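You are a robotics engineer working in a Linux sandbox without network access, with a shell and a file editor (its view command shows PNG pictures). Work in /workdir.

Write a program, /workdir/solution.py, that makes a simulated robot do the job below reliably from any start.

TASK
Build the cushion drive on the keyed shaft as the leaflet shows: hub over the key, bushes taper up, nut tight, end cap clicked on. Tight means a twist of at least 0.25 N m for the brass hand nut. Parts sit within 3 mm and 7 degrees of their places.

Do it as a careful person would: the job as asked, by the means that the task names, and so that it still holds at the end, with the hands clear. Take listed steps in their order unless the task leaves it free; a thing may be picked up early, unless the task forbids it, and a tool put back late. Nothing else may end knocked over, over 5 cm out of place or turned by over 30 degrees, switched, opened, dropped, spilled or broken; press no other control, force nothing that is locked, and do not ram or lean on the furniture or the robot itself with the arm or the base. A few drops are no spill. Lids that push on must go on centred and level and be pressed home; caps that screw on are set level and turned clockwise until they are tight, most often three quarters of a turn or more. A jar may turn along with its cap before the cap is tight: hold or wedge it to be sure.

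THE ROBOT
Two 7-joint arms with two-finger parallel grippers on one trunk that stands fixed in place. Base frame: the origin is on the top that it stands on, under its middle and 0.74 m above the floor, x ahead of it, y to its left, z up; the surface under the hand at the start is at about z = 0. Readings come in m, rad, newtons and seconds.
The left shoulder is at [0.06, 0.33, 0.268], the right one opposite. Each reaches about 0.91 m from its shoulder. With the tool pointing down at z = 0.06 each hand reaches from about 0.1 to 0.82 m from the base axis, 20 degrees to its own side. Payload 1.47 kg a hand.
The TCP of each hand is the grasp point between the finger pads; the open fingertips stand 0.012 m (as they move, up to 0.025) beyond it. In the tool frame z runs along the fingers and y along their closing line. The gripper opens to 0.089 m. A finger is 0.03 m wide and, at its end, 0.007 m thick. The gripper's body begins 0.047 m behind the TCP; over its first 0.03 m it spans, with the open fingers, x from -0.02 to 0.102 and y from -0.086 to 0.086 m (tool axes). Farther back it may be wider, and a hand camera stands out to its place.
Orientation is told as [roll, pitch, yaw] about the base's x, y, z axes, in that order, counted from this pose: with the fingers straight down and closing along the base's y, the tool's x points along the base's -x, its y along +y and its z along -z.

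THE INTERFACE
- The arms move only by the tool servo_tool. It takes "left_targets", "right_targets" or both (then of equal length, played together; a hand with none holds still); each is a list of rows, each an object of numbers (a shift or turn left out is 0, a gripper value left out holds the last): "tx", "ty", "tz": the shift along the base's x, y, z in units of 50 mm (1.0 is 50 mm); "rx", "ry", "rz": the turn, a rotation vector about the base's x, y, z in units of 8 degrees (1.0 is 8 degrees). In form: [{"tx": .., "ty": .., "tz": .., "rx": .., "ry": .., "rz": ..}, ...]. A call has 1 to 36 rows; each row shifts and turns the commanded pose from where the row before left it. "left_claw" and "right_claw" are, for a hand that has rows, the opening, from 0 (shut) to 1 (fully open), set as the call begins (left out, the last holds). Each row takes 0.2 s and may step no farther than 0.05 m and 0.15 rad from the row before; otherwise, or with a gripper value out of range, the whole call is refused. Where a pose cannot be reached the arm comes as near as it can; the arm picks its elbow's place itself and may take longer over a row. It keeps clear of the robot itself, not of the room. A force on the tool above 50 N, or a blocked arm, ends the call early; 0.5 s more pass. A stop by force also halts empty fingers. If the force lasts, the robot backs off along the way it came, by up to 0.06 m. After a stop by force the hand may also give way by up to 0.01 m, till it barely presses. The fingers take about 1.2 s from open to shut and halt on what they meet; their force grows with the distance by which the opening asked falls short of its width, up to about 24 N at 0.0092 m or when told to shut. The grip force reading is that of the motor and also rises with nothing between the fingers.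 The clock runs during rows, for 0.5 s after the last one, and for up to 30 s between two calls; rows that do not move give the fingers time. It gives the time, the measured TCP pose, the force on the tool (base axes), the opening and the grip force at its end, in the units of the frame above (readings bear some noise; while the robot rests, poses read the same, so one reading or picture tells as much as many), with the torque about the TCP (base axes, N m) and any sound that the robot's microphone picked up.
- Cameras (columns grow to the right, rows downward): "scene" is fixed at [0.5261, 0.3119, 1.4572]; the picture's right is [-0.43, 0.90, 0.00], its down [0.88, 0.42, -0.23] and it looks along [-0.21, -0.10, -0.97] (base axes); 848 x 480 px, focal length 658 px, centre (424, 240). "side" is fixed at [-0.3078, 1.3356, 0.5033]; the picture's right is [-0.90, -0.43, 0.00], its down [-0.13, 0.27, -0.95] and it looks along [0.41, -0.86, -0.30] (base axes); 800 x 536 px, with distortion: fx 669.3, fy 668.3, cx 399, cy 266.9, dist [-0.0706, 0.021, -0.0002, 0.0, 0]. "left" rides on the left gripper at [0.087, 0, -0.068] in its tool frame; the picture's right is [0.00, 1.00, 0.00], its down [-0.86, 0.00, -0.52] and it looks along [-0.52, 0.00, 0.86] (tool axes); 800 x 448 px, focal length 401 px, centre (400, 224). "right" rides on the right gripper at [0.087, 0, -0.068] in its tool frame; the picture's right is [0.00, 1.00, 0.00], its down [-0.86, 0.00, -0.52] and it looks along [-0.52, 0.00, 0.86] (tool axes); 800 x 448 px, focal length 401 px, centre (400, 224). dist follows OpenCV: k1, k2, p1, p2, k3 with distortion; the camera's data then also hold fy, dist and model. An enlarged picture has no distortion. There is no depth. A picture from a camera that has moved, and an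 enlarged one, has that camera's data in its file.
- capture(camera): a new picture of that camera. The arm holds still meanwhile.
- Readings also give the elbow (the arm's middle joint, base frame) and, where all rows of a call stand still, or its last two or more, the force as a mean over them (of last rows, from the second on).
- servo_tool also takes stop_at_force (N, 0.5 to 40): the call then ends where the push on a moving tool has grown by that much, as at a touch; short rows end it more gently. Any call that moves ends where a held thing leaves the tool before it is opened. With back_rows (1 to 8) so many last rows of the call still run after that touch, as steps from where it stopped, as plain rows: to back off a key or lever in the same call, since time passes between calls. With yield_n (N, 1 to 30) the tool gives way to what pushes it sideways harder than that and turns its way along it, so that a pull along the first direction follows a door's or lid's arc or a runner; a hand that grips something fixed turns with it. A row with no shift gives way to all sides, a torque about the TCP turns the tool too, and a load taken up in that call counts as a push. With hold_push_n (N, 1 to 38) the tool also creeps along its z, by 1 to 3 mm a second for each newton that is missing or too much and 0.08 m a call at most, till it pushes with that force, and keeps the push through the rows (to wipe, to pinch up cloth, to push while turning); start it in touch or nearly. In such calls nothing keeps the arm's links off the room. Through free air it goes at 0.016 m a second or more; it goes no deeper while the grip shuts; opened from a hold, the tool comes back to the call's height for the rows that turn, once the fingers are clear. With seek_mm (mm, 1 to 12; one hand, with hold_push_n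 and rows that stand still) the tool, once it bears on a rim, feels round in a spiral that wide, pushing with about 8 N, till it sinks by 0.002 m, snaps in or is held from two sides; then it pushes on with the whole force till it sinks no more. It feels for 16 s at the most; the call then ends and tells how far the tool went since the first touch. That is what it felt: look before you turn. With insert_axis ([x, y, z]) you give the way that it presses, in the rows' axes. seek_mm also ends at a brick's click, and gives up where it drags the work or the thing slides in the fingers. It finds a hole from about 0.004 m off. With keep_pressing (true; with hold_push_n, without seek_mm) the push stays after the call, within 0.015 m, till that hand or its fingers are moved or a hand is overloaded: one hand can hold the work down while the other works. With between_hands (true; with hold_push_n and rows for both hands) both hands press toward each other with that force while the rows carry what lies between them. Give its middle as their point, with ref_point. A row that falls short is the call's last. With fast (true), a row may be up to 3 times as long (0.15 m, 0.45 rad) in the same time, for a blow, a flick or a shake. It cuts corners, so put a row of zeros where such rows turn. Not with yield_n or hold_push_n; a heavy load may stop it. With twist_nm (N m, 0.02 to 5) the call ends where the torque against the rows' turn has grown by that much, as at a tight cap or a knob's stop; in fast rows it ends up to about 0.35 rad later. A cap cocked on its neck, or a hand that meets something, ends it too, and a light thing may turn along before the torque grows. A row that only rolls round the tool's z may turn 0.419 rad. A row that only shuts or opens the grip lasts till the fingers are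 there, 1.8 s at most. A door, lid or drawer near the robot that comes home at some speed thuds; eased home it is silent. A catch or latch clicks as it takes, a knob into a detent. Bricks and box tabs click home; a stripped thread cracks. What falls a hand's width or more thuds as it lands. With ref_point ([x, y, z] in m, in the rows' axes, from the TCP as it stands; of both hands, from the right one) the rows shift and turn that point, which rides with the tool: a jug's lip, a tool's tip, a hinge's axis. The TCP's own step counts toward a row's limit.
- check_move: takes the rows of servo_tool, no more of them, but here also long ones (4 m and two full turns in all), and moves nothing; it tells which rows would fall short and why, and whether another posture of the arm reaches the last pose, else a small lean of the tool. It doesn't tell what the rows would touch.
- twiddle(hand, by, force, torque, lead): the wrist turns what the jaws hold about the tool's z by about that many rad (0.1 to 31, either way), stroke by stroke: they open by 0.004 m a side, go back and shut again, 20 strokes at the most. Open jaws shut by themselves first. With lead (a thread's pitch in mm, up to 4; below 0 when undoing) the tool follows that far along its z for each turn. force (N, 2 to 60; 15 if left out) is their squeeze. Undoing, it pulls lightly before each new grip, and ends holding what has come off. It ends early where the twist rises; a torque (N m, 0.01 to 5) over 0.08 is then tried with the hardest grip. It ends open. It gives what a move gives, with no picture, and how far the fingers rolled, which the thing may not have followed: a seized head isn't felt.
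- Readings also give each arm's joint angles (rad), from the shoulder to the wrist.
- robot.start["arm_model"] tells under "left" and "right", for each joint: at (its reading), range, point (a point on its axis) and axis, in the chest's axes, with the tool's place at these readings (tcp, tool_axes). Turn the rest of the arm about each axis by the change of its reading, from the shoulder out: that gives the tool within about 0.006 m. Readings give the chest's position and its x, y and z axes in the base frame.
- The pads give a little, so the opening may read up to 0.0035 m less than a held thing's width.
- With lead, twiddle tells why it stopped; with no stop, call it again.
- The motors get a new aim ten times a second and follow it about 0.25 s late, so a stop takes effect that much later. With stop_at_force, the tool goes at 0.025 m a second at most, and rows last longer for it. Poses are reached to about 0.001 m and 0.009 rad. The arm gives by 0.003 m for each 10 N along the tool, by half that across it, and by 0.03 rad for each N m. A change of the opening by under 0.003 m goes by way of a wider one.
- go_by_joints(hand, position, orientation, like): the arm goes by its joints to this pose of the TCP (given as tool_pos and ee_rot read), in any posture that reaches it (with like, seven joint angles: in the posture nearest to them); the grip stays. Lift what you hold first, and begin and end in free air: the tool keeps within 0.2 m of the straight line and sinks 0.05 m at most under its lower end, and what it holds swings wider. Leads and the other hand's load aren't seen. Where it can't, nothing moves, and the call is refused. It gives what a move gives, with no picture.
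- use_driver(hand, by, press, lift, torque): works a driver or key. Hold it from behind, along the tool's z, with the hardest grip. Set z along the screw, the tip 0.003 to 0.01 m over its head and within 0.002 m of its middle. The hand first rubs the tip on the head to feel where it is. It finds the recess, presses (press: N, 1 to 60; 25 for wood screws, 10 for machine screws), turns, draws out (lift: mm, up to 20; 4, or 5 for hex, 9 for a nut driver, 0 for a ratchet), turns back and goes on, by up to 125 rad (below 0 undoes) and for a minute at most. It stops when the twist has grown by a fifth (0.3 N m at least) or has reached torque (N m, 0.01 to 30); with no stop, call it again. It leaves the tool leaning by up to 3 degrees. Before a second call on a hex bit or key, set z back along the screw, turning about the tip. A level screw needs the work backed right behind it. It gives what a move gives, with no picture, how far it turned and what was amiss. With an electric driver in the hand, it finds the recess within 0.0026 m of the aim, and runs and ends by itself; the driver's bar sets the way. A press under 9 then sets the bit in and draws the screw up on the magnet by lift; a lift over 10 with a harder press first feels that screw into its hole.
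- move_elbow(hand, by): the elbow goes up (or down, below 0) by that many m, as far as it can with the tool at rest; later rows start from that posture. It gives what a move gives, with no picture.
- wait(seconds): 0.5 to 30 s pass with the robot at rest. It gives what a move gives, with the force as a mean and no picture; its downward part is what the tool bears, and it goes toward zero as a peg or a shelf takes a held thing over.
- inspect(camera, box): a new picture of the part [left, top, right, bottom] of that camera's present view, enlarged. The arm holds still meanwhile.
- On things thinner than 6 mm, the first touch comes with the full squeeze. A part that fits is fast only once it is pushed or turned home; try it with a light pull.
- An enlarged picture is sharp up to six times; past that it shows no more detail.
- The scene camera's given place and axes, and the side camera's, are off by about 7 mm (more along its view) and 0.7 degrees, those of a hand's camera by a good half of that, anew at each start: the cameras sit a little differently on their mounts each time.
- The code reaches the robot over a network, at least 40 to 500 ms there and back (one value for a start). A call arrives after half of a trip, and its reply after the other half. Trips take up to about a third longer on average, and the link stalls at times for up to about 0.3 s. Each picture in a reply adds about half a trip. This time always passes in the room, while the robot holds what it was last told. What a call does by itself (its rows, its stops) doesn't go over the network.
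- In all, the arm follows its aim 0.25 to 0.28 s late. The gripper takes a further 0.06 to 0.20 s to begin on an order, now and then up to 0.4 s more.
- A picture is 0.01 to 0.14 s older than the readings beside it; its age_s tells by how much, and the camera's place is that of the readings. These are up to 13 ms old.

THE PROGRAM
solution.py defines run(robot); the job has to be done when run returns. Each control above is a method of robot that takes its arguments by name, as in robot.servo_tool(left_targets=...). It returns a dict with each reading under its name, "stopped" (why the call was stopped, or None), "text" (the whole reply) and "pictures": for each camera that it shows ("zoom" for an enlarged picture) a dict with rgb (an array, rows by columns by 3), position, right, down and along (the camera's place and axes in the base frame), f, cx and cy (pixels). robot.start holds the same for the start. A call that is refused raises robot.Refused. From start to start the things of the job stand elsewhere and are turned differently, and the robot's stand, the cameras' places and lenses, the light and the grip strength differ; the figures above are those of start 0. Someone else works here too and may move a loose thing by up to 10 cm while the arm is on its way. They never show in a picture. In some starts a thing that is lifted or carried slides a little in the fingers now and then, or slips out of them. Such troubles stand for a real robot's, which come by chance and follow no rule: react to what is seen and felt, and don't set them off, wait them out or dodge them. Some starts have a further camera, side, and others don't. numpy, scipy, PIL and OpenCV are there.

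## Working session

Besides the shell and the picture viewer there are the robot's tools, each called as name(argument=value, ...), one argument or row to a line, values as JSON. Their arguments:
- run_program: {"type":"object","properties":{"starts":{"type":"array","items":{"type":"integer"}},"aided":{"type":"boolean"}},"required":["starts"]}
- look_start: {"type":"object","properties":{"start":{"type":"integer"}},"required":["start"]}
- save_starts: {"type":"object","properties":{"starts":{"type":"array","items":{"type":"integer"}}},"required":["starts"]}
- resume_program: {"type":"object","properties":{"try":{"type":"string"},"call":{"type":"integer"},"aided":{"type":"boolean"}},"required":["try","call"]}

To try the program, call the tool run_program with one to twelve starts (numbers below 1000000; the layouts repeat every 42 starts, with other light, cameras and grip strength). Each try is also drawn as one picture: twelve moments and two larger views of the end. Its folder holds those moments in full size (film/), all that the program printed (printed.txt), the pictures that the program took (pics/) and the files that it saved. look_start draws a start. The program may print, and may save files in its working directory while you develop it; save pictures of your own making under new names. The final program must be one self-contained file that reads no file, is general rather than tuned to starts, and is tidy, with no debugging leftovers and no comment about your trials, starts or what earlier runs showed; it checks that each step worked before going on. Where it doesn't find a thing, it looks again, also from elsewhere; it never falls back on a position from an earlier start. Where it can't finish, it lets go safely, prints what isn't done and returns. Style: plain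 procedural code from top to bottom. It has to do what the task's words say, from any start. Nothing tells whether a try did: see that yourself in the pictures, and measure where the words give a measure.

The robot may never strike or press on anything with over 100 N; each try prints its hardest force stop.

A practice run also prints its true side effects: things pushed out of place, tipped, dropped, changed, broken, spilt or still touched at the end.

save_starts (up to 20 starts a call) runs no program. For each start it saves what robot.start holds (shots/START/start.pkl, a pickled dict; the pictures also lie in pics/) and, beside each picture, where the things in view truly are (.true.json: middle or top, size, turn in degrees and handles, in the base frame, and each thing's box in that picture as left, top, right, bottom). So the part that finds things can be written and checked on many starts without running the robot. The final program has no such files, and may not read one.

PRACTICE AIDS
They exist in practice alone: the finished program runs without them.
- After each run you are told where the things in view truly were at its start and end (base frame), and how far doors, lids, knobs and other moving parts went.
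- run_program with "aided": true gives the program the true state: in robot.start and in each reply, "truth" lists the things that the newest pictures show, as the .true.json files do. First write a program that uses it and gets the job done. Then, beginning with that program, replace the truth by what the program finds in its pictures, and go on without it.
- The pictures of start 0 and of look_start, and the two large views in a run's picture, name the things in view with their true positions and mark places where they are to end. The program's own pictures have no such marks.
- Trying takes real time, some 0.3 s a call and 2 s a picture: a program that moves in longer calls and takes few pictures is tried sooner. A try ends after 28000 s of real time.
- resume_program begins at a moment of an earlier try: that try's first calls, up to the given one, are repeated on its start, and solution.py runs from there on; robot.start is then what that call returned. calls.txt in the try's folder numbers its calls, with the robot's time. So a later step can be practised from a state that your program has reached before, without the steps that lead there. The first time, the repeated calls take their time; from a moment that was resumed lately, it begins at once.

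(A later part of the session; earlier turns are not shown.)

```bash
cd /workdir; ls dev dev/src runs
```

```text
dev:
base.py
build.sh
cal0.py
col.py
dims.py
dv.py
fixd.py
hooks.py
kin.py
lay.png
m0.png
m1.png
m2.png
m_left0.npy
mont.py
p_first.py
p_survey.py
sol.py
src
t.png
t1.png
tcal.py
tcover.py
tfix.py
tgrip.py
tparts.py
tplan.py
tplan2.py
truth.py
tshow.py
unw2.py
unwrap.py

dev/src:
10_shapes.py
20_vision.py
30_find.py
40_arm.py
50_plan.py
60_job.py

runs:
004_start0
005_start0
006_start0
007_start0
008_start0
008_start11
008_start12
008_start19
008_start2
008_start20
009_start0
009_start11
009_start19
009_start2
009_start20
009_start31
010_start0
010_start19
010_start2
```

```bash
cd /workdir; for s in 0 2 19; do echo == $s; cat runs/010_start$s/log.txt | cut -c1-220 | tail -60; done
```

```text
== 0
[41 68] look right
[42 71] gbj right [0.283 0.156 0.21 ] ok err [ 0.5 -0.4 -0.1] [ 1.  2. -0.] F [ 0.4  0.4 -0.5] w 0.0886 dq 0.06
[43 71] look right
[43 71] <study_bench 105.5s> {'left': array([ 0.0005,  0.0002, -0.0027,  0.0012,  0.0011,  0.0012]), 'right': array([ 0.0009, -0.0016, -0.0037, -0.003 , -0.0021,  0.0063])}
   shaft [299.2 150.3  -0. ] tilt 0.0 hd 122 yaw -180.0 m 2.02
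   rack [409.2 350.7   0. ] tilt 0.0 hd 149 yaw 0.0 m 3.87
   leaflet [554.1 133.8   0. ] tilt 30.0 hd 2 yaw 2.1 m 1.95
   pulley [218.6 -31.8  -0. ] tilt 0.0 hd -95 yaw 42.5 m 0.80
   hub [105.7 191.    0. ] tilt 0.0 hd -114 yaw 133.1 m 0.68
   washer [ 135.  -203.9   -0. ] tilt 0.0 hd -16 yaw -0.0 m 0.78
   sleeve [394.6 600.8   0. ] tilt 0.0 hd 129 yaw 0.0 m 0.71
   cap [561.2 404.3   0. ] tilt 0.0 hd 42 yaw -0.0 m 0.75
   nut [399.  -67.3  -0. ] tilt 0.0 hd 131 yaw -0.0 m 0.68
   spacer [487.2 -96.4  -0. ] tilt 0.0 hd 34 yaw 0.0 m 0.62
   bush [ 351.7 -176.9    0. ] tilt 0.0 hd -150 yaw -0.0 m 0.76
   bush [189.2  81.6   0. ] tilt 0.0 hd -18 yaw -0.0 m 0.76
   bush [290.9 304.2   0. ] tilt 0.0 hd 21 yaw -0.0 m 0.76
   bush [368.2 349.2   0. ] tilt 0.0 hd 10 yaw 0.0 m 0.75
   bush [473.3  75.3   0. ] tilt 0.0 hd 34 yaw -0.0 m 0.75
   bush [375.   15.1   0. ] tilt 0.0 hd 31 yaw 0.0 m 0.75
   pin [353.9 500.5   0. ] tilt 0.0 hd 90 yaw 0.0 m 0.67
   pin [ 95.  410.5   0. ] tilt 0.0 hd 123 yaw 0.0 m 0.64
   pin [229.1 557.4   0. ] tilt 0.0 hd 119 yaw -0.0 m 0.61
   pin [503.4 329.5   0. ] tilt 0.0 hd -50 yaw -0.0 m 0.61
   pin [412.5  71.7   0. ] tilt 0.0 hd 23 yaw 0.0 m 0.56
   pin [517.3 184.8  -0. ] tilt 0.0 hd -127 yaw -0.0 m 0.55
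[43 71] CHECKPOINT hub
[43 71] <plan_transfer 11.4s> hub right cost 0.93 open 0.048 lean 0/0 pick [0.1057 0.191  0.0589] seat [0.2992 0.1503 0.0263]
[43 71] REFUSED go_by_joints it found no way there; nothing moved
[43 71] gbj right [0.106 0.191 0.21 ] SHORT err [177.6 -35.4  -0.1] [   -2.     2. -2347.] F [ 0.4  0.4 -0.5] w 0.0886 dq 4.27
[44 102]     servo_tool stopped: None [('right hand out of reach, approached as far as the arm can', 'row 8 (row 8: the arm would meet the other arm; short by 0.002 m and 0.052 rad)')]
[44 102] move right [0.106 0.191 0.21 ] SHORT err [142.9 -23.9   0.8] [    3.     1. -3127.] F [-0.3 -0.2  0.4] w 0.0886 
[44 102] <plan_transfer 8.4s> hub right cost 0.93 open 0.048 lean 0/0 pick [0.1057 0.191  0.0589] seat [0.2992 0.1503 0.0263]
[45 111]     servo_tool stopped: None [('right hand out of reach, approached as far as the arm can', 'row 1 (row 1: the arm would meet the other arm; short by 0.039 m and 0.0 rad)')]
[45 111] move right [0.249 0.167 0.29 ] SHORT err [  0.   -0.1 -79.3] [-0. -0.  1.] F [-0.1 -0.5  0. ] w 0.0886 
[45 111] REFUSED go_by_joints it found no way there; nothing moved
[45 111] gbj right [0.106 0.191 0.29 ] SHORT err [142.9 -24.  -79.3] [   2.   -1. -770.] F [-0.1 -0.5  0. ] w 0.0886 dq 0.50
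[46 112]     servo_tool stopped: None [('right hand out of reach, approached as far as the arm can', 'row 1 (row 1: the arm would meet the other arm; short by 0.039 m and 0.0 rad)')]
[46 112] move right [0.106 0.191 0.29 ] SHORT err [142.9 -24.  -79.3] [   2.   -1. -770.] F [ 0.3 -0.2 -0.9] w 0.0886 
[46 112] <plan_transfer 11.0s> hub right cost 0.93 open 0.048 lean 0/0 pick [0.1057 0.191  0.0589] seat [0.2992 0.1503 0.0263]
[46 112] REFUSED go_by_joints it found no way there; nothing moved
[46 112] gbj right [0.106 0.191 0.21 ] SHORT err [142.9 -24.    0.7] [  -2.   -2. 2634.] F [ 0.3 -0.2 -0.9] w 0.0886 dq 2.90
[47 122]     servo_tool stopped: None [('right hand out of reach, approached as far as the arm can', 'row 2 (row 2: the arm would meet the other arm; short by 0.006 m and 0.122 rad)')]
[47 122] move right [0.106 0.191 0.21 ] SHORT err [142.9 -24.    0.7] [  -2.   -2. 2634.] F [-0.2 -0.4  0.4] w 0.0886 
[47 122] <plan_transfer 6.8s> hub right cost 0.93 open 0.048 lean 0/0 pick [0.1057 0.191  0.0589] seat [0.2992 0.1503 0.0263]
[47 122] REFUSED go_by_joints it found no way there; nothing moved
[47 122] gbj right [0.106 0.191 0.21 ] SHORT err [142.9 -24.    0.7] [  -1.   -2. 2110.] F [-0.2 -0.4  0.4] w 0.0886 dq 2.38
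[48 130]     servo_tool stopped: None [('right hand out of reach, approached as far as the arm can', 'row 2 (row 2: the arm would meet the other arm; short by 0.008 m and 0.105 rad)')]
[48 130] move right [0.106 0.191 0.21 ] SHORT err [142.9 -24.    0.7] [  -1.   -2. 2110.] F [-0.3 -0.8  0.2] w 0.0886 
[48 130] <plan_transfer 8.5s> hub right cost 0.93 open 0.048 lean 0/0 pick [0.1057 0.191  0.0589] seat [0.2992 0.1503 0.0263]
[48 130] REFUSED go_by_joints it found no way there; nothing moved
[48 130] gbj right [0.106 0.191 0.21 ] SHORT err [142.9 -24.    0.7] [  -1.   -2. 1587.] F [-0.3 -0.8  0.2] w 0.0886 dq 1.86
[49 140]     servo_tool stopped: None [('right hand out of reach, approached as far as the arm can', 'row 2 (row 2: the arm would meet the other arm; short by 0.01 m and 0.105 rad)')]
[49 140] move right [0.106 0.191 0.21 ] SHORT err [142.9 -24.    0.7] [  -1.   -2. 1587.] F [-1.2 -1.1 -0.4] w 0.0886 
[49 140] <plan_transfer 10.1s> hub right cost 0.93 open 0.048 lean 0/0 pick [0.1057 0.191  0.0589] seat [0.2992 0.1503 0.0263]
[49 140] REFUSED go_by_joints it found no way there; nothing moved
[49 140] gbj right [0.106 0.191 0.21 ] SHORT err [142.9 -24.    0.7] [  0.  -2. 801.] F [-1.2 -1.1 -0.4] w 0.0886 dq 1.07
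[50 150]     servo_tool stopped: None [('right hand out of reach, approached as far as the arm can', 'row 2 (row 2: the arm would meet the other arm; short by 0.016 m and 0.087 rad)')]
[50 150] move right [0.106 0.191 0.21 ] SHORT err [142.9 -24.    0.7] [  0.  -2. 801.] F [ 0.1 -0.1 -0.4] w 0.0886 
[50 150] CHECKPOINT stop
== 2
   leaflet [546.5 -80.    0. ] tilt 30.0 hd 3 yaw 3.0 m 1.47
   pulley [ 128.4 -166.3   -0. ] tilt 0.0 hd -149 yaw 21.3 m 0.79
   hub [147.9  64.5   0. ] tilt 0.0 hd -165 yaw 115.7 m 0.65
   washer [ 325.3 -168.2   -0. ] tilt 0.0 hd 66 yaw 0.0 m 0.72
   sleeve [377.9 329.6   0. ] tilt 0.0 hd 143 yaw 0.0 m 0.75
   cap [483.5 243.3   0. ] tilt 0.0 hd -5 yaw 0.0 m 0.73
   nut [ 349.6 -311.5   -0. ] tilt 0.0 hd 98 yaw 0.0 m 0.78
   spacer [ 164.5 -441.9   -0. ] tilt 0.0 hd 77 yaw 0.0 m 0.63
   bush [ 469.5 -206.4    0. ] tilt 0.0 hd -42 yaw 0.0 m 0.76
   bush [ 467.4 -254.4   -0. ] tilt 0.0 hd -55 yaw 0.0 m 0.75
   bush [ 438.8 -157.3   -0. ] tilt 0.0 hd 144 yaw 0.0 m 0.74
   bush [ 481.  -319.1   -0. ] tilt 0.0 hd 146 yaw -0.0 m 0.74
   bush [ 271.7 -340.3    0. ] tilt 0.0 hd 40 yaw -0.0 m 0.74
   bush [ 442.2 -105.8   -0. ] tilt 0.0 hd 135 yaw 0.0 m 0.73
   pin [ 400.8 -225.1   -0. ] tilt 0.0 hd 123 yaw 0.0 m 0.59
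   pin [ 94.3 192.5   0. ] tilt 0.0 hd -87 yaw 0.0 m 0.54
   pin [160.3 220.1  -0. ] tilt 0.0 hd 89 yaw -0.0 m 0.52
   pin [313.7 316.3   0. ] tilt 0.0 hd 163 yaw 0.0 m 0.51
   pin [346.5 109.6   0. ] tilt 0.0 hd -19 yaw -0.0 m 0.51
   pin [ 330.6 -143.4    8.9] tilt 53.7 hd 81 yaw 89.9 m 0.49
[43 79] CHECKPOINT hub
[43 79] <plan_transfer 3.5s> hub right cost 0.95 open 0.048 lean 0/0 pick [0.1479 0.0645 0.0574] seat [ 0.3003 -0.0492  0.0263]
[44 111] gbj right [0.148 0.064 0.21 ] ok err [-0.2  0.1 -0.4] [ 0.  3. -0.] F [ 1.  -0.3 -0.4] w 0.0888 dq 0.03
[45 112] move right [0.148 0.064 0.132] ok err [0.6 1.2 1.8] [-1.  2. -0.] F [-0.1  0.2  0.4] w 0.0599 {'width': 0.06}
[46 112] look right
[46 112] <inspect_part 1.8s> True hub [147.5  63.9  -0. ] tilt 0.0 hd -140 yaw 115.6 m 0.68 moved [-0.4 -0.6 -0. ] | true off [-0.5  0.1 -0.2] tilt 0 yaw -154.0
[46 112] <plan_transfer 6.8s> hub right cost 0.95 open 0.048 lean 0/0 pick [0.1475 0.0639 0.0574] seat [ 0.3003 -0.0492  0.0263]
[47 119] move right [0.148 0.064 0.082] ok err [ 1.1 -0.7  0.5] [-4.  2.  0.] F [-0.5 -0.2 -0.3] w 0.0481 {'speed': 0.1, 'width': 0.048}
[48 121] move right [0.148 0.064 0.057] ok err [ 1.1 -0.3  0.7] [-1.  2. -1.] F [-0.2 -0.4  0.6] w 0.0481 {'stop_at_force': 6}
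[49 122] move right [0.148 0.064 0.057] ok err [0.6 0.1 0.3] [-1.  2.  0.] F [-1.4 -0.3 -0.5] w 0.034 {'width': 0}
[50 127] move right [ 0.3   -0.049  0.198] ok err [ 0.5  0.6 -0.2] [ 1. -2. -4.] F [ 0.2  0.5 -5.5] w 0.034 {'speed': 0.15}
[51 127] look right
[51 127] <measure_held 0.1s> shift(tool) [-0.21  0.99  0.7 ] turn [-0.   0.1  0.1] hub [300.6 -48.  139.2] tilt 0.1 hd -66 yaw 179.6 m 0.51 | true off [ 0.3 -0.9 -0.5] tilt 0 yaw -90.0
[52 129] move right [ 0.3   -0.05   0.191] ok err [0.2 0.7 0.1] [2. 1. 1.] F [ 0.2  0.5 -6.4] w 0.034 {'speed': 0.05}
[53 134]     servo_tool stopped: stopped in row 3 (right hand): the force on the tool changed by as much as was asked; the commanded pose now lies on the row's line, as far along as the tool got [('stopped in row 3 (righ
[53 134] move right [ 0.3   -0.05   0.083] SHORT err [ 0.3 -0.3  3.3] [2. 1. 2.] F [-0.1 -0.2 -5.8] w 0.034 {'stop_at_force': 12}
[53 134] <insert 5.8s> 0.0013009100988510963
[54 136] move right [ 0.301 -0.05   0.086] ok err [ 0.6  1.2 -0.2] [0. 0. 0.] F [ 0.2 -0.1  0.4] w 0.0393 {'width': 0.04}
[55 137] move right [ 0.301 -0.05   0.21 ] ok err [-1.  -0.1 -1. ] [0. 0. 0.] F [-0.2 -0.2 -1. ] w 0.0393 
[56 137] look right
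[56 137] SEATED hub [300.8 -48.9  26.3] tilt 0.0 hd -171 yaw -179.5 m 0.52 | true off [-0.8 -1.1  1.4] tilt 0 yaw -89.0
[56 137] CHECKPOINT pin
[56 137] <plan_transfer 25.8s> pin right cost 2.11 open 0.026 lean 4/50 pick [ 0.3338 -0.1234  0.0475] seat [ 0.3012 -0.0909  0.0269]
[57 168] gbj right [ 0.334 -0.123  0.21 ] ok err [-0.2 -0.2 -0.1] [0. 5. 3.] F [0.6 0.2 0.1] w 0.0393 dq 0.02
[58 169] move right [ 0.334 -0.123  0.123] SHORT err [-1.6 -1.1  1.7] [ 1. -3. -4.] F [-0.4  0.1 -0.3] w 0.0596 {'width': 0.06}
[58 169] <plan_transfer 38.4s> pin left cost 2.25 open 0.026 lean 4/50 pick [ 0.3338 -0.1234  0.0475] seat [ 0.2643 -0.0283  0.0269]
[59 200] move right [ 0.332 -0.124  0.21 ] ok err [ 0.8  0.3 -0.6] [ 2. -2.  0.] F [-1.  -0.4  0.7] w 0.0596 
[60 204] gbj right [ 0.06 -0.58  0.33] ok err [-0.9  0.2  0.3] [ 0. -3.  0.] F [ 0.  -0.6 -0.2] w 0.0596 dq 0.01
[61 206] move right [ 0.06 -0.58  0.33] ok err [1.7 0.  0. ] [-0.  7.  0.] F [0.4 0.2 0.3] w 0.0889 {'width': 0.089}
[62 210] gbj left [ 0.334 -0.123  0.21 ] ok err [-0.9  0.1  0.1] [ 1. -0. -1.] F [-0.5 -0.2 -0.1] w 0.0887 dq 0.04
[63 212] move left [ 0.334 -0.123  0.123] ok err [ 0.3 -1.3 -0.7] [ 1. -0. -1.] F [-0.5 -0.4 -0.7] w 0.0599 {'width': 0.06}
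[64 212] look left
[64 212] <inspect_part 1.8s> True pin [ 330.3 -143.5    8.9] tilt 53.7 hd 81 yaw 89.9 m 0.52 moved [-0.3 -0.  -0. ] | true off [-0.6 -0.7 -0.5] tilt 54 yaw -26.0
[64 212] <plan_transfer 12.6s> pin left cost 2.01 open 0.026 lean 4/50 pick [ 0.3333 -0.1247  0.0466] seat [ 0.2643 -0.0283  0.0269]
[65 226] move left [ 0.333 -0.125  0.072] ok err [ 0.2 -0.3 -0.2] [ 1.  2. -1.] F [ 0.5 -0.4  0. ] w 0.026 {'speed': 0.1, 'width': 0.026000000000000002}
[66 228] move left [ 0.333 -0.125  0.047] ok err [-0.9 -0.5 -0.3] [ 1.  2. -1.] F [ 0.  -0.5 -1.1] w 0.026 {'stop_at_force': 6}
[67 230] move left [ 0.333 -0.125  0.047] ok err [-0.7 -0.4 -0.1] [ 1. -0. -1.] F [ 0.4 -0.4 -0.5] w 0.0121 {'width': 0}
[68 234]     servo_tool stopped: None [('left hand out of reach, approached as far as the arm can', 'row 18 (row 18: the arm would meet the other arm; short by 0.005 m and 0.07 rad)')]
[68 234] move left [ 0.248 -0.038  0.084] SHORT err [  6.6 -13.5  90.3] [-180.  204.  235.] F [-0.5  0.4 -0.5] w 0.0121 {'speed': 0.15}
[68 234] CHECKPOINT stop
== 19
[40 72] gbj right [0.27  0.005 0.213] ok err [-0.1 -0.   0.1] [-3. -0. -1.] F [-0.3  0.5  0.6] w 0.0888 dq 0.02
[41 72] look right
[42 76] gbj right [0.282 0.054 0.21 ] ok err [-0.2 -0.1 -0.3] [0. 0. 4.] F [ 0.  -0.4  0. ] w 0.0888 dq 0.04
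[43 76] look right
[43 76] <study_bench 121.8s> {'left': array([-0.0025,  0.0014,  0.0028,  0.0014, -0.0064, -0.0034]), 'right': array([ 0.0007, -0.0016,  0.0067,  0.0066, -0.0017, -0.0031])}
   shaft [300.   49.9  -0. ] tilt 0.0 hd 150 yaw 180.0 m 1.55
   rack [410.1 250.2   0. ] tilt 0.0 hd -158 yaw 0.0 m 2.55
   leaflet [546.5  62.5   0. ] tilt 30.0 hd 0 yaw 0.4 m 1.57
   pulley [ 321.5 -113.3   -0. ] tilt 0.0 hd -84 yaw 6.8 m 0.76
   hub [283.3 194.6   0. ] tilt 0.0 hd -41 yaw 85.6 m 0.55
   washer [ 469.6 -100.8   -0. ] tilt 0.0 hd 112 yaw 0.0 m 0.64
   sleeve [280.4 406.3   0. ] tilt 0.0 hd 73 yaw -0.0 m 0.72
   cap [350.9 326.4   0. ] tilt 0.0 hd -67 yaw 0.0 m 0.70
   nut [ 465.3 -187.4   -0. ] tilt 0.0 hd 102 yaw 0.0 m 0.70
   spacer [ 413.7 -332.9   -0. ] tilt 0.0 hd -63 yaw 0.0 m 0.61
   bush [ 408.1 -231.9    0. ] tilt 0.0 hd -76 yaw 0.0 m 0.73
   bush [458.9  28.    0. ] tilt 0.0 hd -3 yaw -0.0 m 0.73
   bush [388.6   7.3  -0. ] tilt 0.0 hd 148 yaw 0.0 m 0.72
   bush [ 119.6 -198.3    0. ] tilt 0.0 hd -151 yaw -0.0 m 0.72
   bush [448.   85.1  -0. ] tilt 0.0 hd -138 yaw -0.0 m 0.72
   bush [450.7 197.8   0. ] tilt 0.0 hd -29 yaw -0.0 m 0.71
   pin [326.5 496.5  -0. ] tilt 0.0 hd 62 yaw -0.0 m 0.68
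   pin [546.4 358.6   0. ] tilt 0.0 hd 112 yaw 0.0 m 0.58
   pin [487.3 369.6   0. ] tilt 0.0 hd 125 yaw 0.0 m 0.55
   pin [ 55.1 242.7  -0. ] tilt 0.0 hd -6 yaw -0.0 m 0.49
   pin [144.3 363.9  10.3] tilt 97.0 hd 28 yaw -152.2 m 0.39
   pin [219.2  90.6  10.3] tilt 97.0 hd -179 yaw 0.9 m 0.38
[43 76] CHECKPOINT hub
[43 76] <plan_transfer 7.8s> hub right cost 1.07 open 0.048 lean 0/0 pick [0.2833 0.1946 0.0589] seat [0.3    0.0499 0.0263]
[44 112] gbj right [0.283 0.195 0.21 ] ok err [ 0.7  0.  -0.7] [-2. -0. -1.] F [-0.3 -0.3 -0.2] w 0.0888 dq 0.01
[45 113] move right [0.283 0.195 0.134] ok err [-1.   1.3  1.3] [-2. -0.  1.] F [0.3 0.7 1. ] w 0.0598 {'width': 0.06}
[46 113] look right
[46 113] <inspect_part 1.9s> True hub [283.6 194.3  -0. ] tilt 0.0 hd -118 yaw 85.5 m 0.58 moved [ 0.3 -0.3 -0. ] | true off [-0.6  0.7 -0.2] tilt 0 yaw 176.0
[46 113] <plan_transfer 11.4s> hub right cost 1.07 open 0.048 lean 0/0 pick [0.2836 0.1943 0.0589] seat [0.3    0.0499 0.0263]
[47 124] move right [0.284 0.194 0.084] ok err [-0.6  0.7  0.3] [-4. -1.  1.] F [-1.   0.   0.2] w 0.0478 {'speed': 0.1, 'width': 0.048}
[48 126] move right [0.284 0.194 0.059] ok err [-0.9 -0.   1.1] [-4. -1.  1.] F [ 0.6 -0.1  0.8] w 0.0478 {'stop_at_force': 6}
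[49 128] move right [0.284 0.194 0.059] ok err [-0.4  0.6  1. ] [-4. -1.  1.] F [-0.2 -0.8  0.2] w 0.034 {'width': 0}
[50 132] move right [0.3   0.05  0.199] ok err [-1.5 -0.2  0.2] [-3. -1. -2.] F [ 0.5 -0.2 -6.9] w 0.034 {'speed': 0.15}
[51 132] look right
[51 132] <measure_held 0.1s> shift(tool) [-0.66  0.75  0.16] turn [-0.1 -0.6 -0.1] hub [298.2  48.9 139.4] tilt 0.9 hd 30 yaw 179.9 m 0.67 | true off [-0.5  0.9  0.3] tilt 1 yaw -90.0
[52 134] move right [0.299 0.05  0.192] ok err [-1.2 -0.4  0.1] [-3.  9. -1.] F [ 0.7 -0.6 -6.9] w 0.034 {'speed': 0.05}
[53 139] move right [0.299 0.05  0.084] SHORT err [-0.4 -0.   3.7] [1. 1. 2.] F [ 1.9 -1.7 -0.2] w 0.034 {'stop_at_force': 12}
[53 139] <insert 4.8s> 0.0017365287013257208
[54 141] move right [0.299 0.05  0.088] ok err [0.  0.  0.1] [-1.  2.  4.] F [0.4 0.3 1.3] w 0.0395 {'width': 0.04}
[55 142] move right [0.299 0.05  0.21 ] SHORT err [-0.9 -1.2 -2.6] [-1.  2.  4.] F [0.  0.6 0.2] w 0.0395 
[56 142] look right
[56 142] SEATED hub [299.4  49.8  26.3] tilt 0.0 hd 12 yaw -179.8 m 0.76 | true off [0.6 0.2 1.4] tilt 0 yaw -90.0
[56 142] CHECKPOINT pin
[56 142] <plan_transfer 11.6s> pin right cost 4.64 open 0.026 lean 57/40 pick [0.1835 0.09   0.0281] seat [0.3359 0.029  0.0269]
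[57 155] gbj right [0.184 0.09  0.21 ] ok err [ 0.2  0.1 -0.1] [-4. -2. -1.] F [0.4 0.2 0.9] w 0.0395 dq 0.24
[58 157] move right [0.184 0.09  0.103] ok err [-0.2  0.2 -0.1] [ 0. -2. -2.] F [0.1 0.1 0.8] w 0.0598 {'width': 0.06}
[59 157] look right
[59 157] <inspect_part 1.2s> True pin [220.   90.6  10.3] tilt 97.0 hd -180 yaw 0.4 m 0.43 moved [ 0.8  0.1 -0. ] | true off [-1.4 -0.5 -0.1] tilt 97 yaw 123.0
[59 157] <plan_transfer 12.4s> pin right cost 4.13 open 0.026 lean 57/40 pick [0.1829 0.0904 0.0279] seat [0.3359 0.029  0.0269]
[60 172] move right [0.183 0.09  0.053] ok err [-0.7 -0.2 -0.3] [ 3. -0. -1.] F [-0.4 -0.7  0.3] w 0.0255 {'speed': 0.1, 'width': 0.026000000000000002}
[61 172]     servo_tool stopped: None [('right hand out of reach, approached as far as the arm can', "row 1 (row 1: the arm would meet the robot's body; short by 0.022 m and 0.0 rad)")]
[61 172] move right [0.183 0.09  0.028] SHORT err [-0.7 -0.4 21.8] [ 3.  2. -1.] F [-0.6  0.5 -0.1] w 0.0255 {'stop_at_force': 6}
[62 173] move right [0.182 0.09  0.05 ] ok err [0.1 0.  0.1] [0. 0. 0.] F [-0.5 -0.2  0.3] w 0.0255 {'width': 0.026000000000000002}
[63 175] move right [0.183 0.09  0.103] ok err [ 0.6 -0.7  0.3] [3. 2. 1.] F [0.9 0.1 0. ] w 0.0255 
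[63 175] CHECKPOINT stop
```

```bash
cd /workdir/dev; cat src/10_shapes.py src/20_vision.py
```

```text
"""Build the cushion drive: hub, pins, bushes, sleeve, pulley, washer, spacer, nut and cap."""
import cv2
import numpy as np
from scipy import ndimage
from scipy.optimize import least_squares
from scipy.spatial.transform import Rotation

MM = 0.001
UP = np.array([0.0, 0.0, 1.0])

# ---------------------------------------------------------------- shapes

# Outlines of the turned parts: (radius, height) in mm, up the outside and down the bore.
OUTLINE = {
    "shaft": [(0, 16), (20, 16), (20, 26.3), (10, 26.3), (10, 95), (8.5, 96.5), (4.6, 96.5), (4.6, 125.5),
              (3.9, 126), (3.9, 128.4), (0, 128.4)],
    "hub": [(10.3, 0), (52.8, 0), (52.8, 7.8), (17, 8), (17, 45.9), (16.4, 46.5), (11.3, 46.5), (10.3, 45.4)],
    "pin": [(0, 0), (3.7, 0), (4.9, 1.2), (4.9, 7.4), (9, 7.4), (9, 11.2), (6, 11.4), (6, 34.3), (4.8, 35.5),
            (0, 35.5)],
    "bush": [(6.3, 0.3), (11, 0.3), (11, 17), (9, 21), (6.8, 21), (6.3, 20.5)],
    "sleeve": [(17.3, 0.3), (26, 0.3), (26, 4), (21, 4), (21, 37.2), (20.4, 37.8), (18.2, 37.8), (17.3, 37)],
    "pulley": [(21.3, 0), (64.6, 0), (65.6, 1.2), (65.6, 3.5), (58.5, 9.7), (65.6, 16), (65.6, 18), (26.9, 18),
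               (26.9, 32), (26, 33), (21.3, 32.8)],
    "washer": [(10.3, 0), (26, 0), (26, 7.4), (25.4, 8), (11.3, 8), (10.3, 7)],
    "spacer": [(10.3, 0), (14.6, 0), (15.9, 1.4), (15.9, 16.5), (15.4, 17), (11.2, 17), (10.3, 16)],
    "nut": [(5.3, 0), (12, 0), (12, 6), (19.5, 6), (19.5, 18), (6.1, 18), (5.3, 17.2)],
    "cap": [(5.5, 0), (9.5, 0), (9.5, 13.5), (5.6, 16.7), (0, 16.7), (0, 12), (5.5, 12)],
    "stand": [(0, 0), (64, 0), (64, 12), (47, 14), (47, 140), (58, 160), (58, 320), (0, 320)],
    "post": [(0, 0), (50, 0), (50, 45), (40, 45), (40, 95), (0, 95)],
    "pole": [(0, 0), (18, 0), (18, 500), (0, 500)],
}
HEIGHT = {kind: max(z for _, z in line) * MM for kind, line in OUTLINE.items()}
RADIUS = {kind: max(r for r, _ in line) * MM for kind, line in OUTLINE.items()}
# The six holes of hub and pulley: radius, chamfer and height of their face, in mm.
HOLES = {"hub": (5.2, 0.6, 8), "pulley": (11.7, 0.1, 18)}
HOLE_CIRCLE = 0.042
HOLE_ANGLES = np.radians(np.arange(30, 360, 60))
# Fixtures are boxes (low corner, high corner) in their own frames.
BOXES = {
    "shaft": np.array([[-65, -75, 0], [65, 75, 16]]) * MM,
    "rack": np.array([[-18, -148.5, 0], [18, 148.5, 14.5]]) * MM,
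    "leaflet": np.array([[0, -210, 5], [150, 210, 302]]) * MM,
    "stand": np.array([[-100, -35, 0], [0, 35, 55]]) * MM,
    "post": np.array([[-135, -32, 82], [64, 32, 112]]) * MM,
}
SCREWS = np.array([[x, y, 17] for x in (-53, 53) for y in (-63, 63)]) * MM
CELL, RIM = 0.25, 60
# The gripper's palm, body, control box, camera, camera stalk and wrist, in the tool frame.
BODY = np.array([[[-20, -48, -77], [20, 48, -47]], [[-36, -50, -170], [36, 50, -77]],
                 [[-58, -20, -116], [-30, 20, -80]], [[74, -14, -96], [108, 14, -60]],
                 [[36, -8, -125], [80, 8, -88]], [[-48, -48, -300], [48, 48, -170]]]) * MM


def unit(vector):
    return vector / (np.linalg.norm(vector, axis=-1, keepdims=True) + 1e-12)


def turn(vector):
    return Rotation.from_rotvec(vector).as_matrix()


def turn_between(first, second):
    return Rotation.from_matrix(second @ np.swapaxes(first, -1, -2)).as_rotvec()


def wrap(angle, period=2 * np.pi):
    return (angle + period / 2) % period - period / 2


def level(angle):
    return np.stack([np.cos(angle), np.sin(angle), 0 * np.asarray(angle)], -1)


def heading(vector):
    return np.arctan2(vector[..., 1], vector[..., 0])


def make_thing(kind, place, axes=np.eye(3)):
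    """A thing's frame lies in the middle of its foot, with z along its axis."""
    return {"kind": kind, "p": np.array(place, float), "R": axes}


def middle(thing):
    return thing["p"] + thing["R"][:, 2] * HEIGHT[thing["kind"]] / 2


def tilt_of(thing):
    return np.arccos(np.clip(thing["R"][2, 2], -1, 1))


def corners(low, high):
    return np.stack(np.meshgrid(*np.column_stack([low, high])), -1).reshape(-1, 3)


def distance_table(kind):
    """Signed distance to a part's outline over (height, radius)."""
    line = np.array(OUTLINE[kind], float)
    line[line[:, 0] == 0, 0] = -2
    size = ((line.max(0) + [RIM, 2 * RIM]) / CELL).astype(int)
    solid = np.zeros(size[::-1], np.uint8)
    cv2.fillPoly(solid, [np.round((line + [0, RIM]) / CELL).astype(np.int32)], 1)
    return (ndimage.distance_transform_edt(1 - solid) - ndimage.distance_transform_edt(solid) + solid) * CELL * MM


DISTANCE = {kind: distance_table(kind) for kind in OUTLINE}


def box_distance(points, low, high):
    out = np.maximum(low - points, points - high)
    return np.linalg.norm(np.maximum(out, 0), axis=-1) + np.minimum(out.max(-1), 0)


def distance_to(thing, points):
    """Signed distance from points to a thing."""
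    kind = thing["kind"]
    local = (points - thing["p"]) @ thing["R"]
    if kind not in OUTLINE:
        return box_distance(local, *BOXES[kind])
    table = DISTANCE[kind]
    radius = np.hypot(local[..., 0], local[..., 1])
    row = np.clip((local[..., 2] / MM + RIM) / CELL + 0.5, 0, table.shape[0] - 1).astype(int)
    column = np.minimum(radius / MM / CELL + 0.5, table.shape[1] - 1).astype(int)
    distance = table[row, column]
    if kind in HOLES:
        angle = wrap(heading(local) - HOLE_ANGLES[0], np.pi / 3)
        off = np.hypot(radius * np.cos(angle) - HOLE_CIRCLE, radius * np.sin(angle))
        distance = np.maximum(distance, (HOLES[kind][0] + HOLES[kind][1] / 2) * MM - off)
    if kind in BOXES:
        distance = np.minimum(distance, box_distance(local, *BOXES[kind]))
    return distance


def ring(radius, height, centre=(0, 0, 0)):
    """Points and tangents of a level circle, sizes in mm."""
    angle = np.linspace(0, 2 * np.pi, int(np.clip(radius * 4, 20, 72)), endpoint=False)
    return np.hstack([(level(angle) * radius + UP * height) * MM + centre, level(angle + np.pi / 2)])


def stroke(start, end, count):
    """Points and tangents of a straight edge."""
    start, end = np.array(start, float), np.array(end, float)
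    points = start + (np.arange(count)[:, None] + 0.5) / count * (end - start)
    return np.hstack([points, np.tile(unit(end - start), (count, 1))])


def frame_edges(ends, count):
    return [stroke(ends[i - 1], ends[i], count) for i in range(len(ends))]


def fixed_edges(kind):
    """The creases of a thing, as points and tangents in its own frame."""
    edges = [ring(r, z) for r, z in OUTLINE.get(kind, []) if r > 0]
    if kind in HOLES:
        radius, chamfer, face = HOLES[kind]
        for centre in level(HOLE_ANGLES) * HOLE_CIRCLE:
            edges += [ring(radius + chamfer, face, centre), ring(radius, face - chamfer, centre)]
    if kind in BOXES:
        (x0, y0, z0), (x1, y1, z1) = BOXES[kind]
        if kind == "leaflet":
            edges += frame_edges([(x0, y0, z0), (x0, y1, z0), (x0, y1, z1), (x0, y0, z1)], 60)
        else:
            edges += frame_edges([(x0, y0, z1), (x1, y0, z1), (x1, y1, z1), (x0, y1, z1)], 30)
    if kind == "shaft":
        edges += [ring(r, 0, screw) for screw in SCREWS for r in (2.3, 4.3)]
    return np.vstack(edges)


EDGES = {kind: fixed_edges(kind) for kind in {**OUTLINE, **BOXES}}


def outline_edges(thing, eye):
    """Creases and silhouette lines of a thing as seen from a point, in the base frame."""
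    seen_from = (eye - thing["p"]) @ thing["R"]
    away, bearing = np.hypot(*seen_from[:2]), heading(seen_from)
    edges = [EDGES[thing["kind"]]]
    line = np.array(OUTLINE.get(thing["kind"], [(0, 0)])) * MM
    for (r0, z0), (r1, z1) in zip(line[:-1], line[1:]):
        if z1 - z0 > 3 * MM:
            cosine = (r0 + (r1 - r0) / (z1 - z0) * (seen_from[2] - z0)) / (away + 1e-9)
            if abs(cosine) < 0.9:
                for side in level(bearing + np.array([-1, 1]) * np.arccos(cosine)):
                    count = int(min((z1 - z0) / (1.2 * MM), 24))
                    edges.append(stroke(side * r0 + UP * z0, side * r1 + UP * z1, count))
    edges = np.vstack(edges)
    return edges[:, :3] @ thing["R"].T + thing["p"], edges[:, 3:] @ thing["R"].T


def tip_reach(width):
    """How far the fingertips stand beyond the TCP at this opening."""
    return -0.030 + np.sqrt(0.055 ** 2 - (width / 2 - 0.009) ** 2)


def finger_boxes(width):
    """Pads, finger backs and links as boxes in the tool frame."""
    half, tip = width / 2, tip_reach(width)
    boxes = np.array([[[-0.015, half, tip - 0.045], [0.015, half + 0.007, tip]],
                      [[-0.012, half + 0.005, tip - 0.06], [0.012, half + 0.014, tip - 0.012]],
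                      [[-0.015, half + 0.004, tip - 0.075], [0.015, half + 0.024, tip - 0.042]],
                      [[-0.008, half + 0.01, tip - 0.095], [0.008, half / 1.25 + 0.051, tip - 0.06]]])
    return np.vstack([boxes, np.sort(boxes * [1, -1, 1], axis=1)])


# ---------------------------------------------------------------- seeing

# What is known so far: newest readings, commanded poses, camera mounts, things on the bench.
STATE = {"mount": {"left": np.zeros(6), "right": np.zeros(6)}}
RAY_STEPS = np.r_[0.7, 1.4, 2.2, 3.2, 4.5, np.arange(6, 30, 2), np.arange(30, 150, 4)] * MM


def make_view(picture, hand, tool, width):
    """A picture with its camera, the tool's pose and the colour gradients."""
    lab = cv2.cvtColor(picture["rgb"].astype(np.float32) / 255, cv2.COLOR_RGB2Lab)
    lab = cv2.GaussianBlur(lab, (0, 0), 0.6) * np.float32([1, 1.6, 1.6])
    gx, gy = cv2.Scharr(lab, -1, 1, 0, scale=1 / 32), cv2.Scharr(lab, -1, 0, 1, scale=1 / 32)
    axes = Rotation.from_matrix(np.column_stack([picture[key] for key in ("right", "down", "along")]))
    return {"rgb": picture["rgb"], "hand": hand, "tool": tool, "width": width, "f": picture["f"],
            "centre": np.array([picture["cx"], picture["cy"]]) - 0.5,
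            "given": (np.array(picture["position"]), axes.as_matrix()),
            "tensor": np.dstack([(gx * gx).sum(2), (gx * gy).sum(2), (gy * gy).sum(2)])}


def camera_of(view, mount=None):
    """The camera's true place and axes: as given, put right by the measured mount."""
    mount = STATE["mount"][view["hand"]] if mount is None else mount
    eye, axes = view["given"]
    return eye + axes @ mount[:3], axes @ turn(mount[3:])


def project(view, points, mount=None):
    eye, axes = camera_of(view, mount)
    local = (points - eye) @ axes
    return local[..., :2] / np.maximum(local[..., 2:], 1e-3) * view["f"] + view["centre"]


def in_picture(view, pixels, border=3):
    return np.all((pixels > border) & (pixels < np.array(view["rgb"].shape[1::-1]) - 1 - border), axis=-1)


def sample(image, pixels):
    """The image at pixels of any shape."""
    flat = pixels.reshape(-1, 2).astype(np.float32)
    padded = np.vstack([flat, np.zeros((-len(flat) % 1024, 2), np.float32)]).reshape(-1, 1024, 2)
    values = cv2.remap(image, padded, None, cv2.INTER_LINEAR)
    return values.reshape(-1, *image.shape[2:])[:len(flat)].reshape(*pixels.shape[:-1], *image.shape[2:])


def behind_fingers(view, points):
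    place, axes = view["tool"]
    eye = (camera_of(view)[0] - place) @ axes
    rays = ((points - place) @ axes - eye)[..., None, None, :] + 1e-9
    cuts = (finger_boxes(view["width"] + MM) - eye) / rays
    enter, leave = cuts.min(-2).max(-1), cuts.max(-2).min(-1)
    return np.any((enter < leave) & (enter < 1) & (leave > 0), axis=-1)


def visible(view, points, blockers):
    """Which points the camera sees past the fingers and these things."""
    seen = in_picture(view, project(view, points)) & ~behind_fingers(view, points)
    rays = points[:, None] + unit(camera_of(view)[0] - points)[:, None] * RAY_STEPS[:, None]
    for thing in blockers:
        seen[seen] = distance_to(thing, rays[seen]).min(1) > -0.2 * MM
    return seen


def visible_edges(view, thing, blockers=()):
    """Points of a thing's visible edges, their pixels and their normals in the picture."""
    points, tangents = outline_edges(thing, camera_of(view)[0])
    seen = visible(view, points, [thing, *blockers])
    points, pixels = points[seen], project(view, points[seen])
    along = unit(project(view, points + tangents[seen] * 1e-4) - pixels)
    return points, pixels, along[:, ::-1] * [1, -1]


def edge_strength(view, pixels, normals):
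    """From 0 to 1: how clearly the picture shows an edge with this normal."""
    xx, xy, yy = np.moveaxis(sample(view["tensor"], pixels), -1, 0)
    nx, ny = normals[..., 0], normals[..., 1]
    across = np.maximum(nx * nx * xx + 2 * nx * ny * xy + ny * ny * yy, 0)
    strength = np.maximum(np.sqrt(across) - np.sqrt(np.maximum(xx + yy - across, 0)), 0)
    return strength / (strength + 4)


def match(views, thing, blockers=()):
    """The mean strength of a thing's edges in each view; nan where too little of it is seen."""
    scores = []
    for view in views:
        _, pixels, normals = visible_edges(view, thing, blockers)
        scores.append(edge_strength(view, pixels, normals).mean() if len(pixels) >= 25 else np.nan)
    return np.array(scores)


def sweep(views, thing, shifts, blockers=()):
    """The thing moved by that one of the shifts which lays its edges best on the pictures."""
    total = np.zeros(len(shifts))
    for view in views:
        points, pixels, normals = visible_edges(view, thing, blockers)
        if len(points) >= 25:
            few = slice(None, None, 1 + len(points) // 160)
            total += edge_strength(view, project(view, points[few] + shifts[:, None]), normals[few]).mean(1)
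    return {**thing, "p": thing["p"] + shifts[total.argmax()]}


def grid(reach, step, axes=np.eye(3)[:2]):
    """Shifts over a square or cube along the given axes, the smallest first."""
    ticks = np.arange(-round(reach / step), round(reach / step) + 1) * step
    shifts = np.stack(np.meshgrid(*[ticks] * len(axes)), -1).reshape(-1, len(axes)) @ np.array(axes)
    return shifts[np.argsort(np.linalg.norm(shifts, axis=1), kind="stable")]


def refine(views, thing, play, blockers=(), axes=np.eye(3), widths=(2.5, 1.5, 1.0, 1.0)):
    """Fit a thing's pose to the nearest edges. play: how far it may shift and turn along the axes."""
    offsets = np.arange(-6, 6.01, 0.25)
    play, moved = np.maximum(play, 1e-6), np.zeros(6)
    pivot = middle(thing) if thing["kind"] in OUTLINE else thing["p"]
    for width in widths:
        slopes, errors, weights = [], [], []
        for view in views:
            points, pixels, normals = visible_edges(view, thing, blockers)
            if len(points) < 10:
                continue
            profile = edge_strength(view, pixels[:, None] + offsets[:, None] * normals[:, None], normals[:, None])
            smooth = ndimage.gaussian_filter1d(profile, 2, axis=1, mode="nearest")
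            peaks = (smooth > np.roll(smooth, 1, 1)) & (smooth >= np.roll(smooth, -1, 1)) & (abs(offsets) < 6)
            worth = peaks * profile ** 2 * np.exp(-0.5 * (offsets / width) ** 2)
            motions = [np.tile(a, (len(points), 1)) for a in axes.T] + [np.cross(a, points - pivot) for a in axes.T]
            slopes.append(np.stack([((project(view, points + m * 1e-5) - pixels) * normals).sum(1) / 1e-5
                                    for m in motions], 1))
            errors.append(offsets[worth.argmax(1)])
            weights.append(worth.max(1))
        if not slopes:
            break
        slopes, errors, weights = np.vstack(slopes), np.hstack(errors), np.hstack(weights)
        step = np.zeros(6)
        for _ in range(3):
            weighted = slopes.T * weights / (1 + ((errors - slopes @ step) / (0.7 * width)) ** 2)
            step = np.linalg.solve(weighted @ slopes + np.diag(play ** -2.0), weighted @ errors - moved / play ** 2)
        moved += step
        rotation, shift = turn(axes @ step[3:]), axes @ step[:3]
        thing = {**thing, "p": pivot + shift + rotation @ (thing["p"] - pivot), "R": rotation @ thing["R"]}
        pivot = pivot + shift
    return thing
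```

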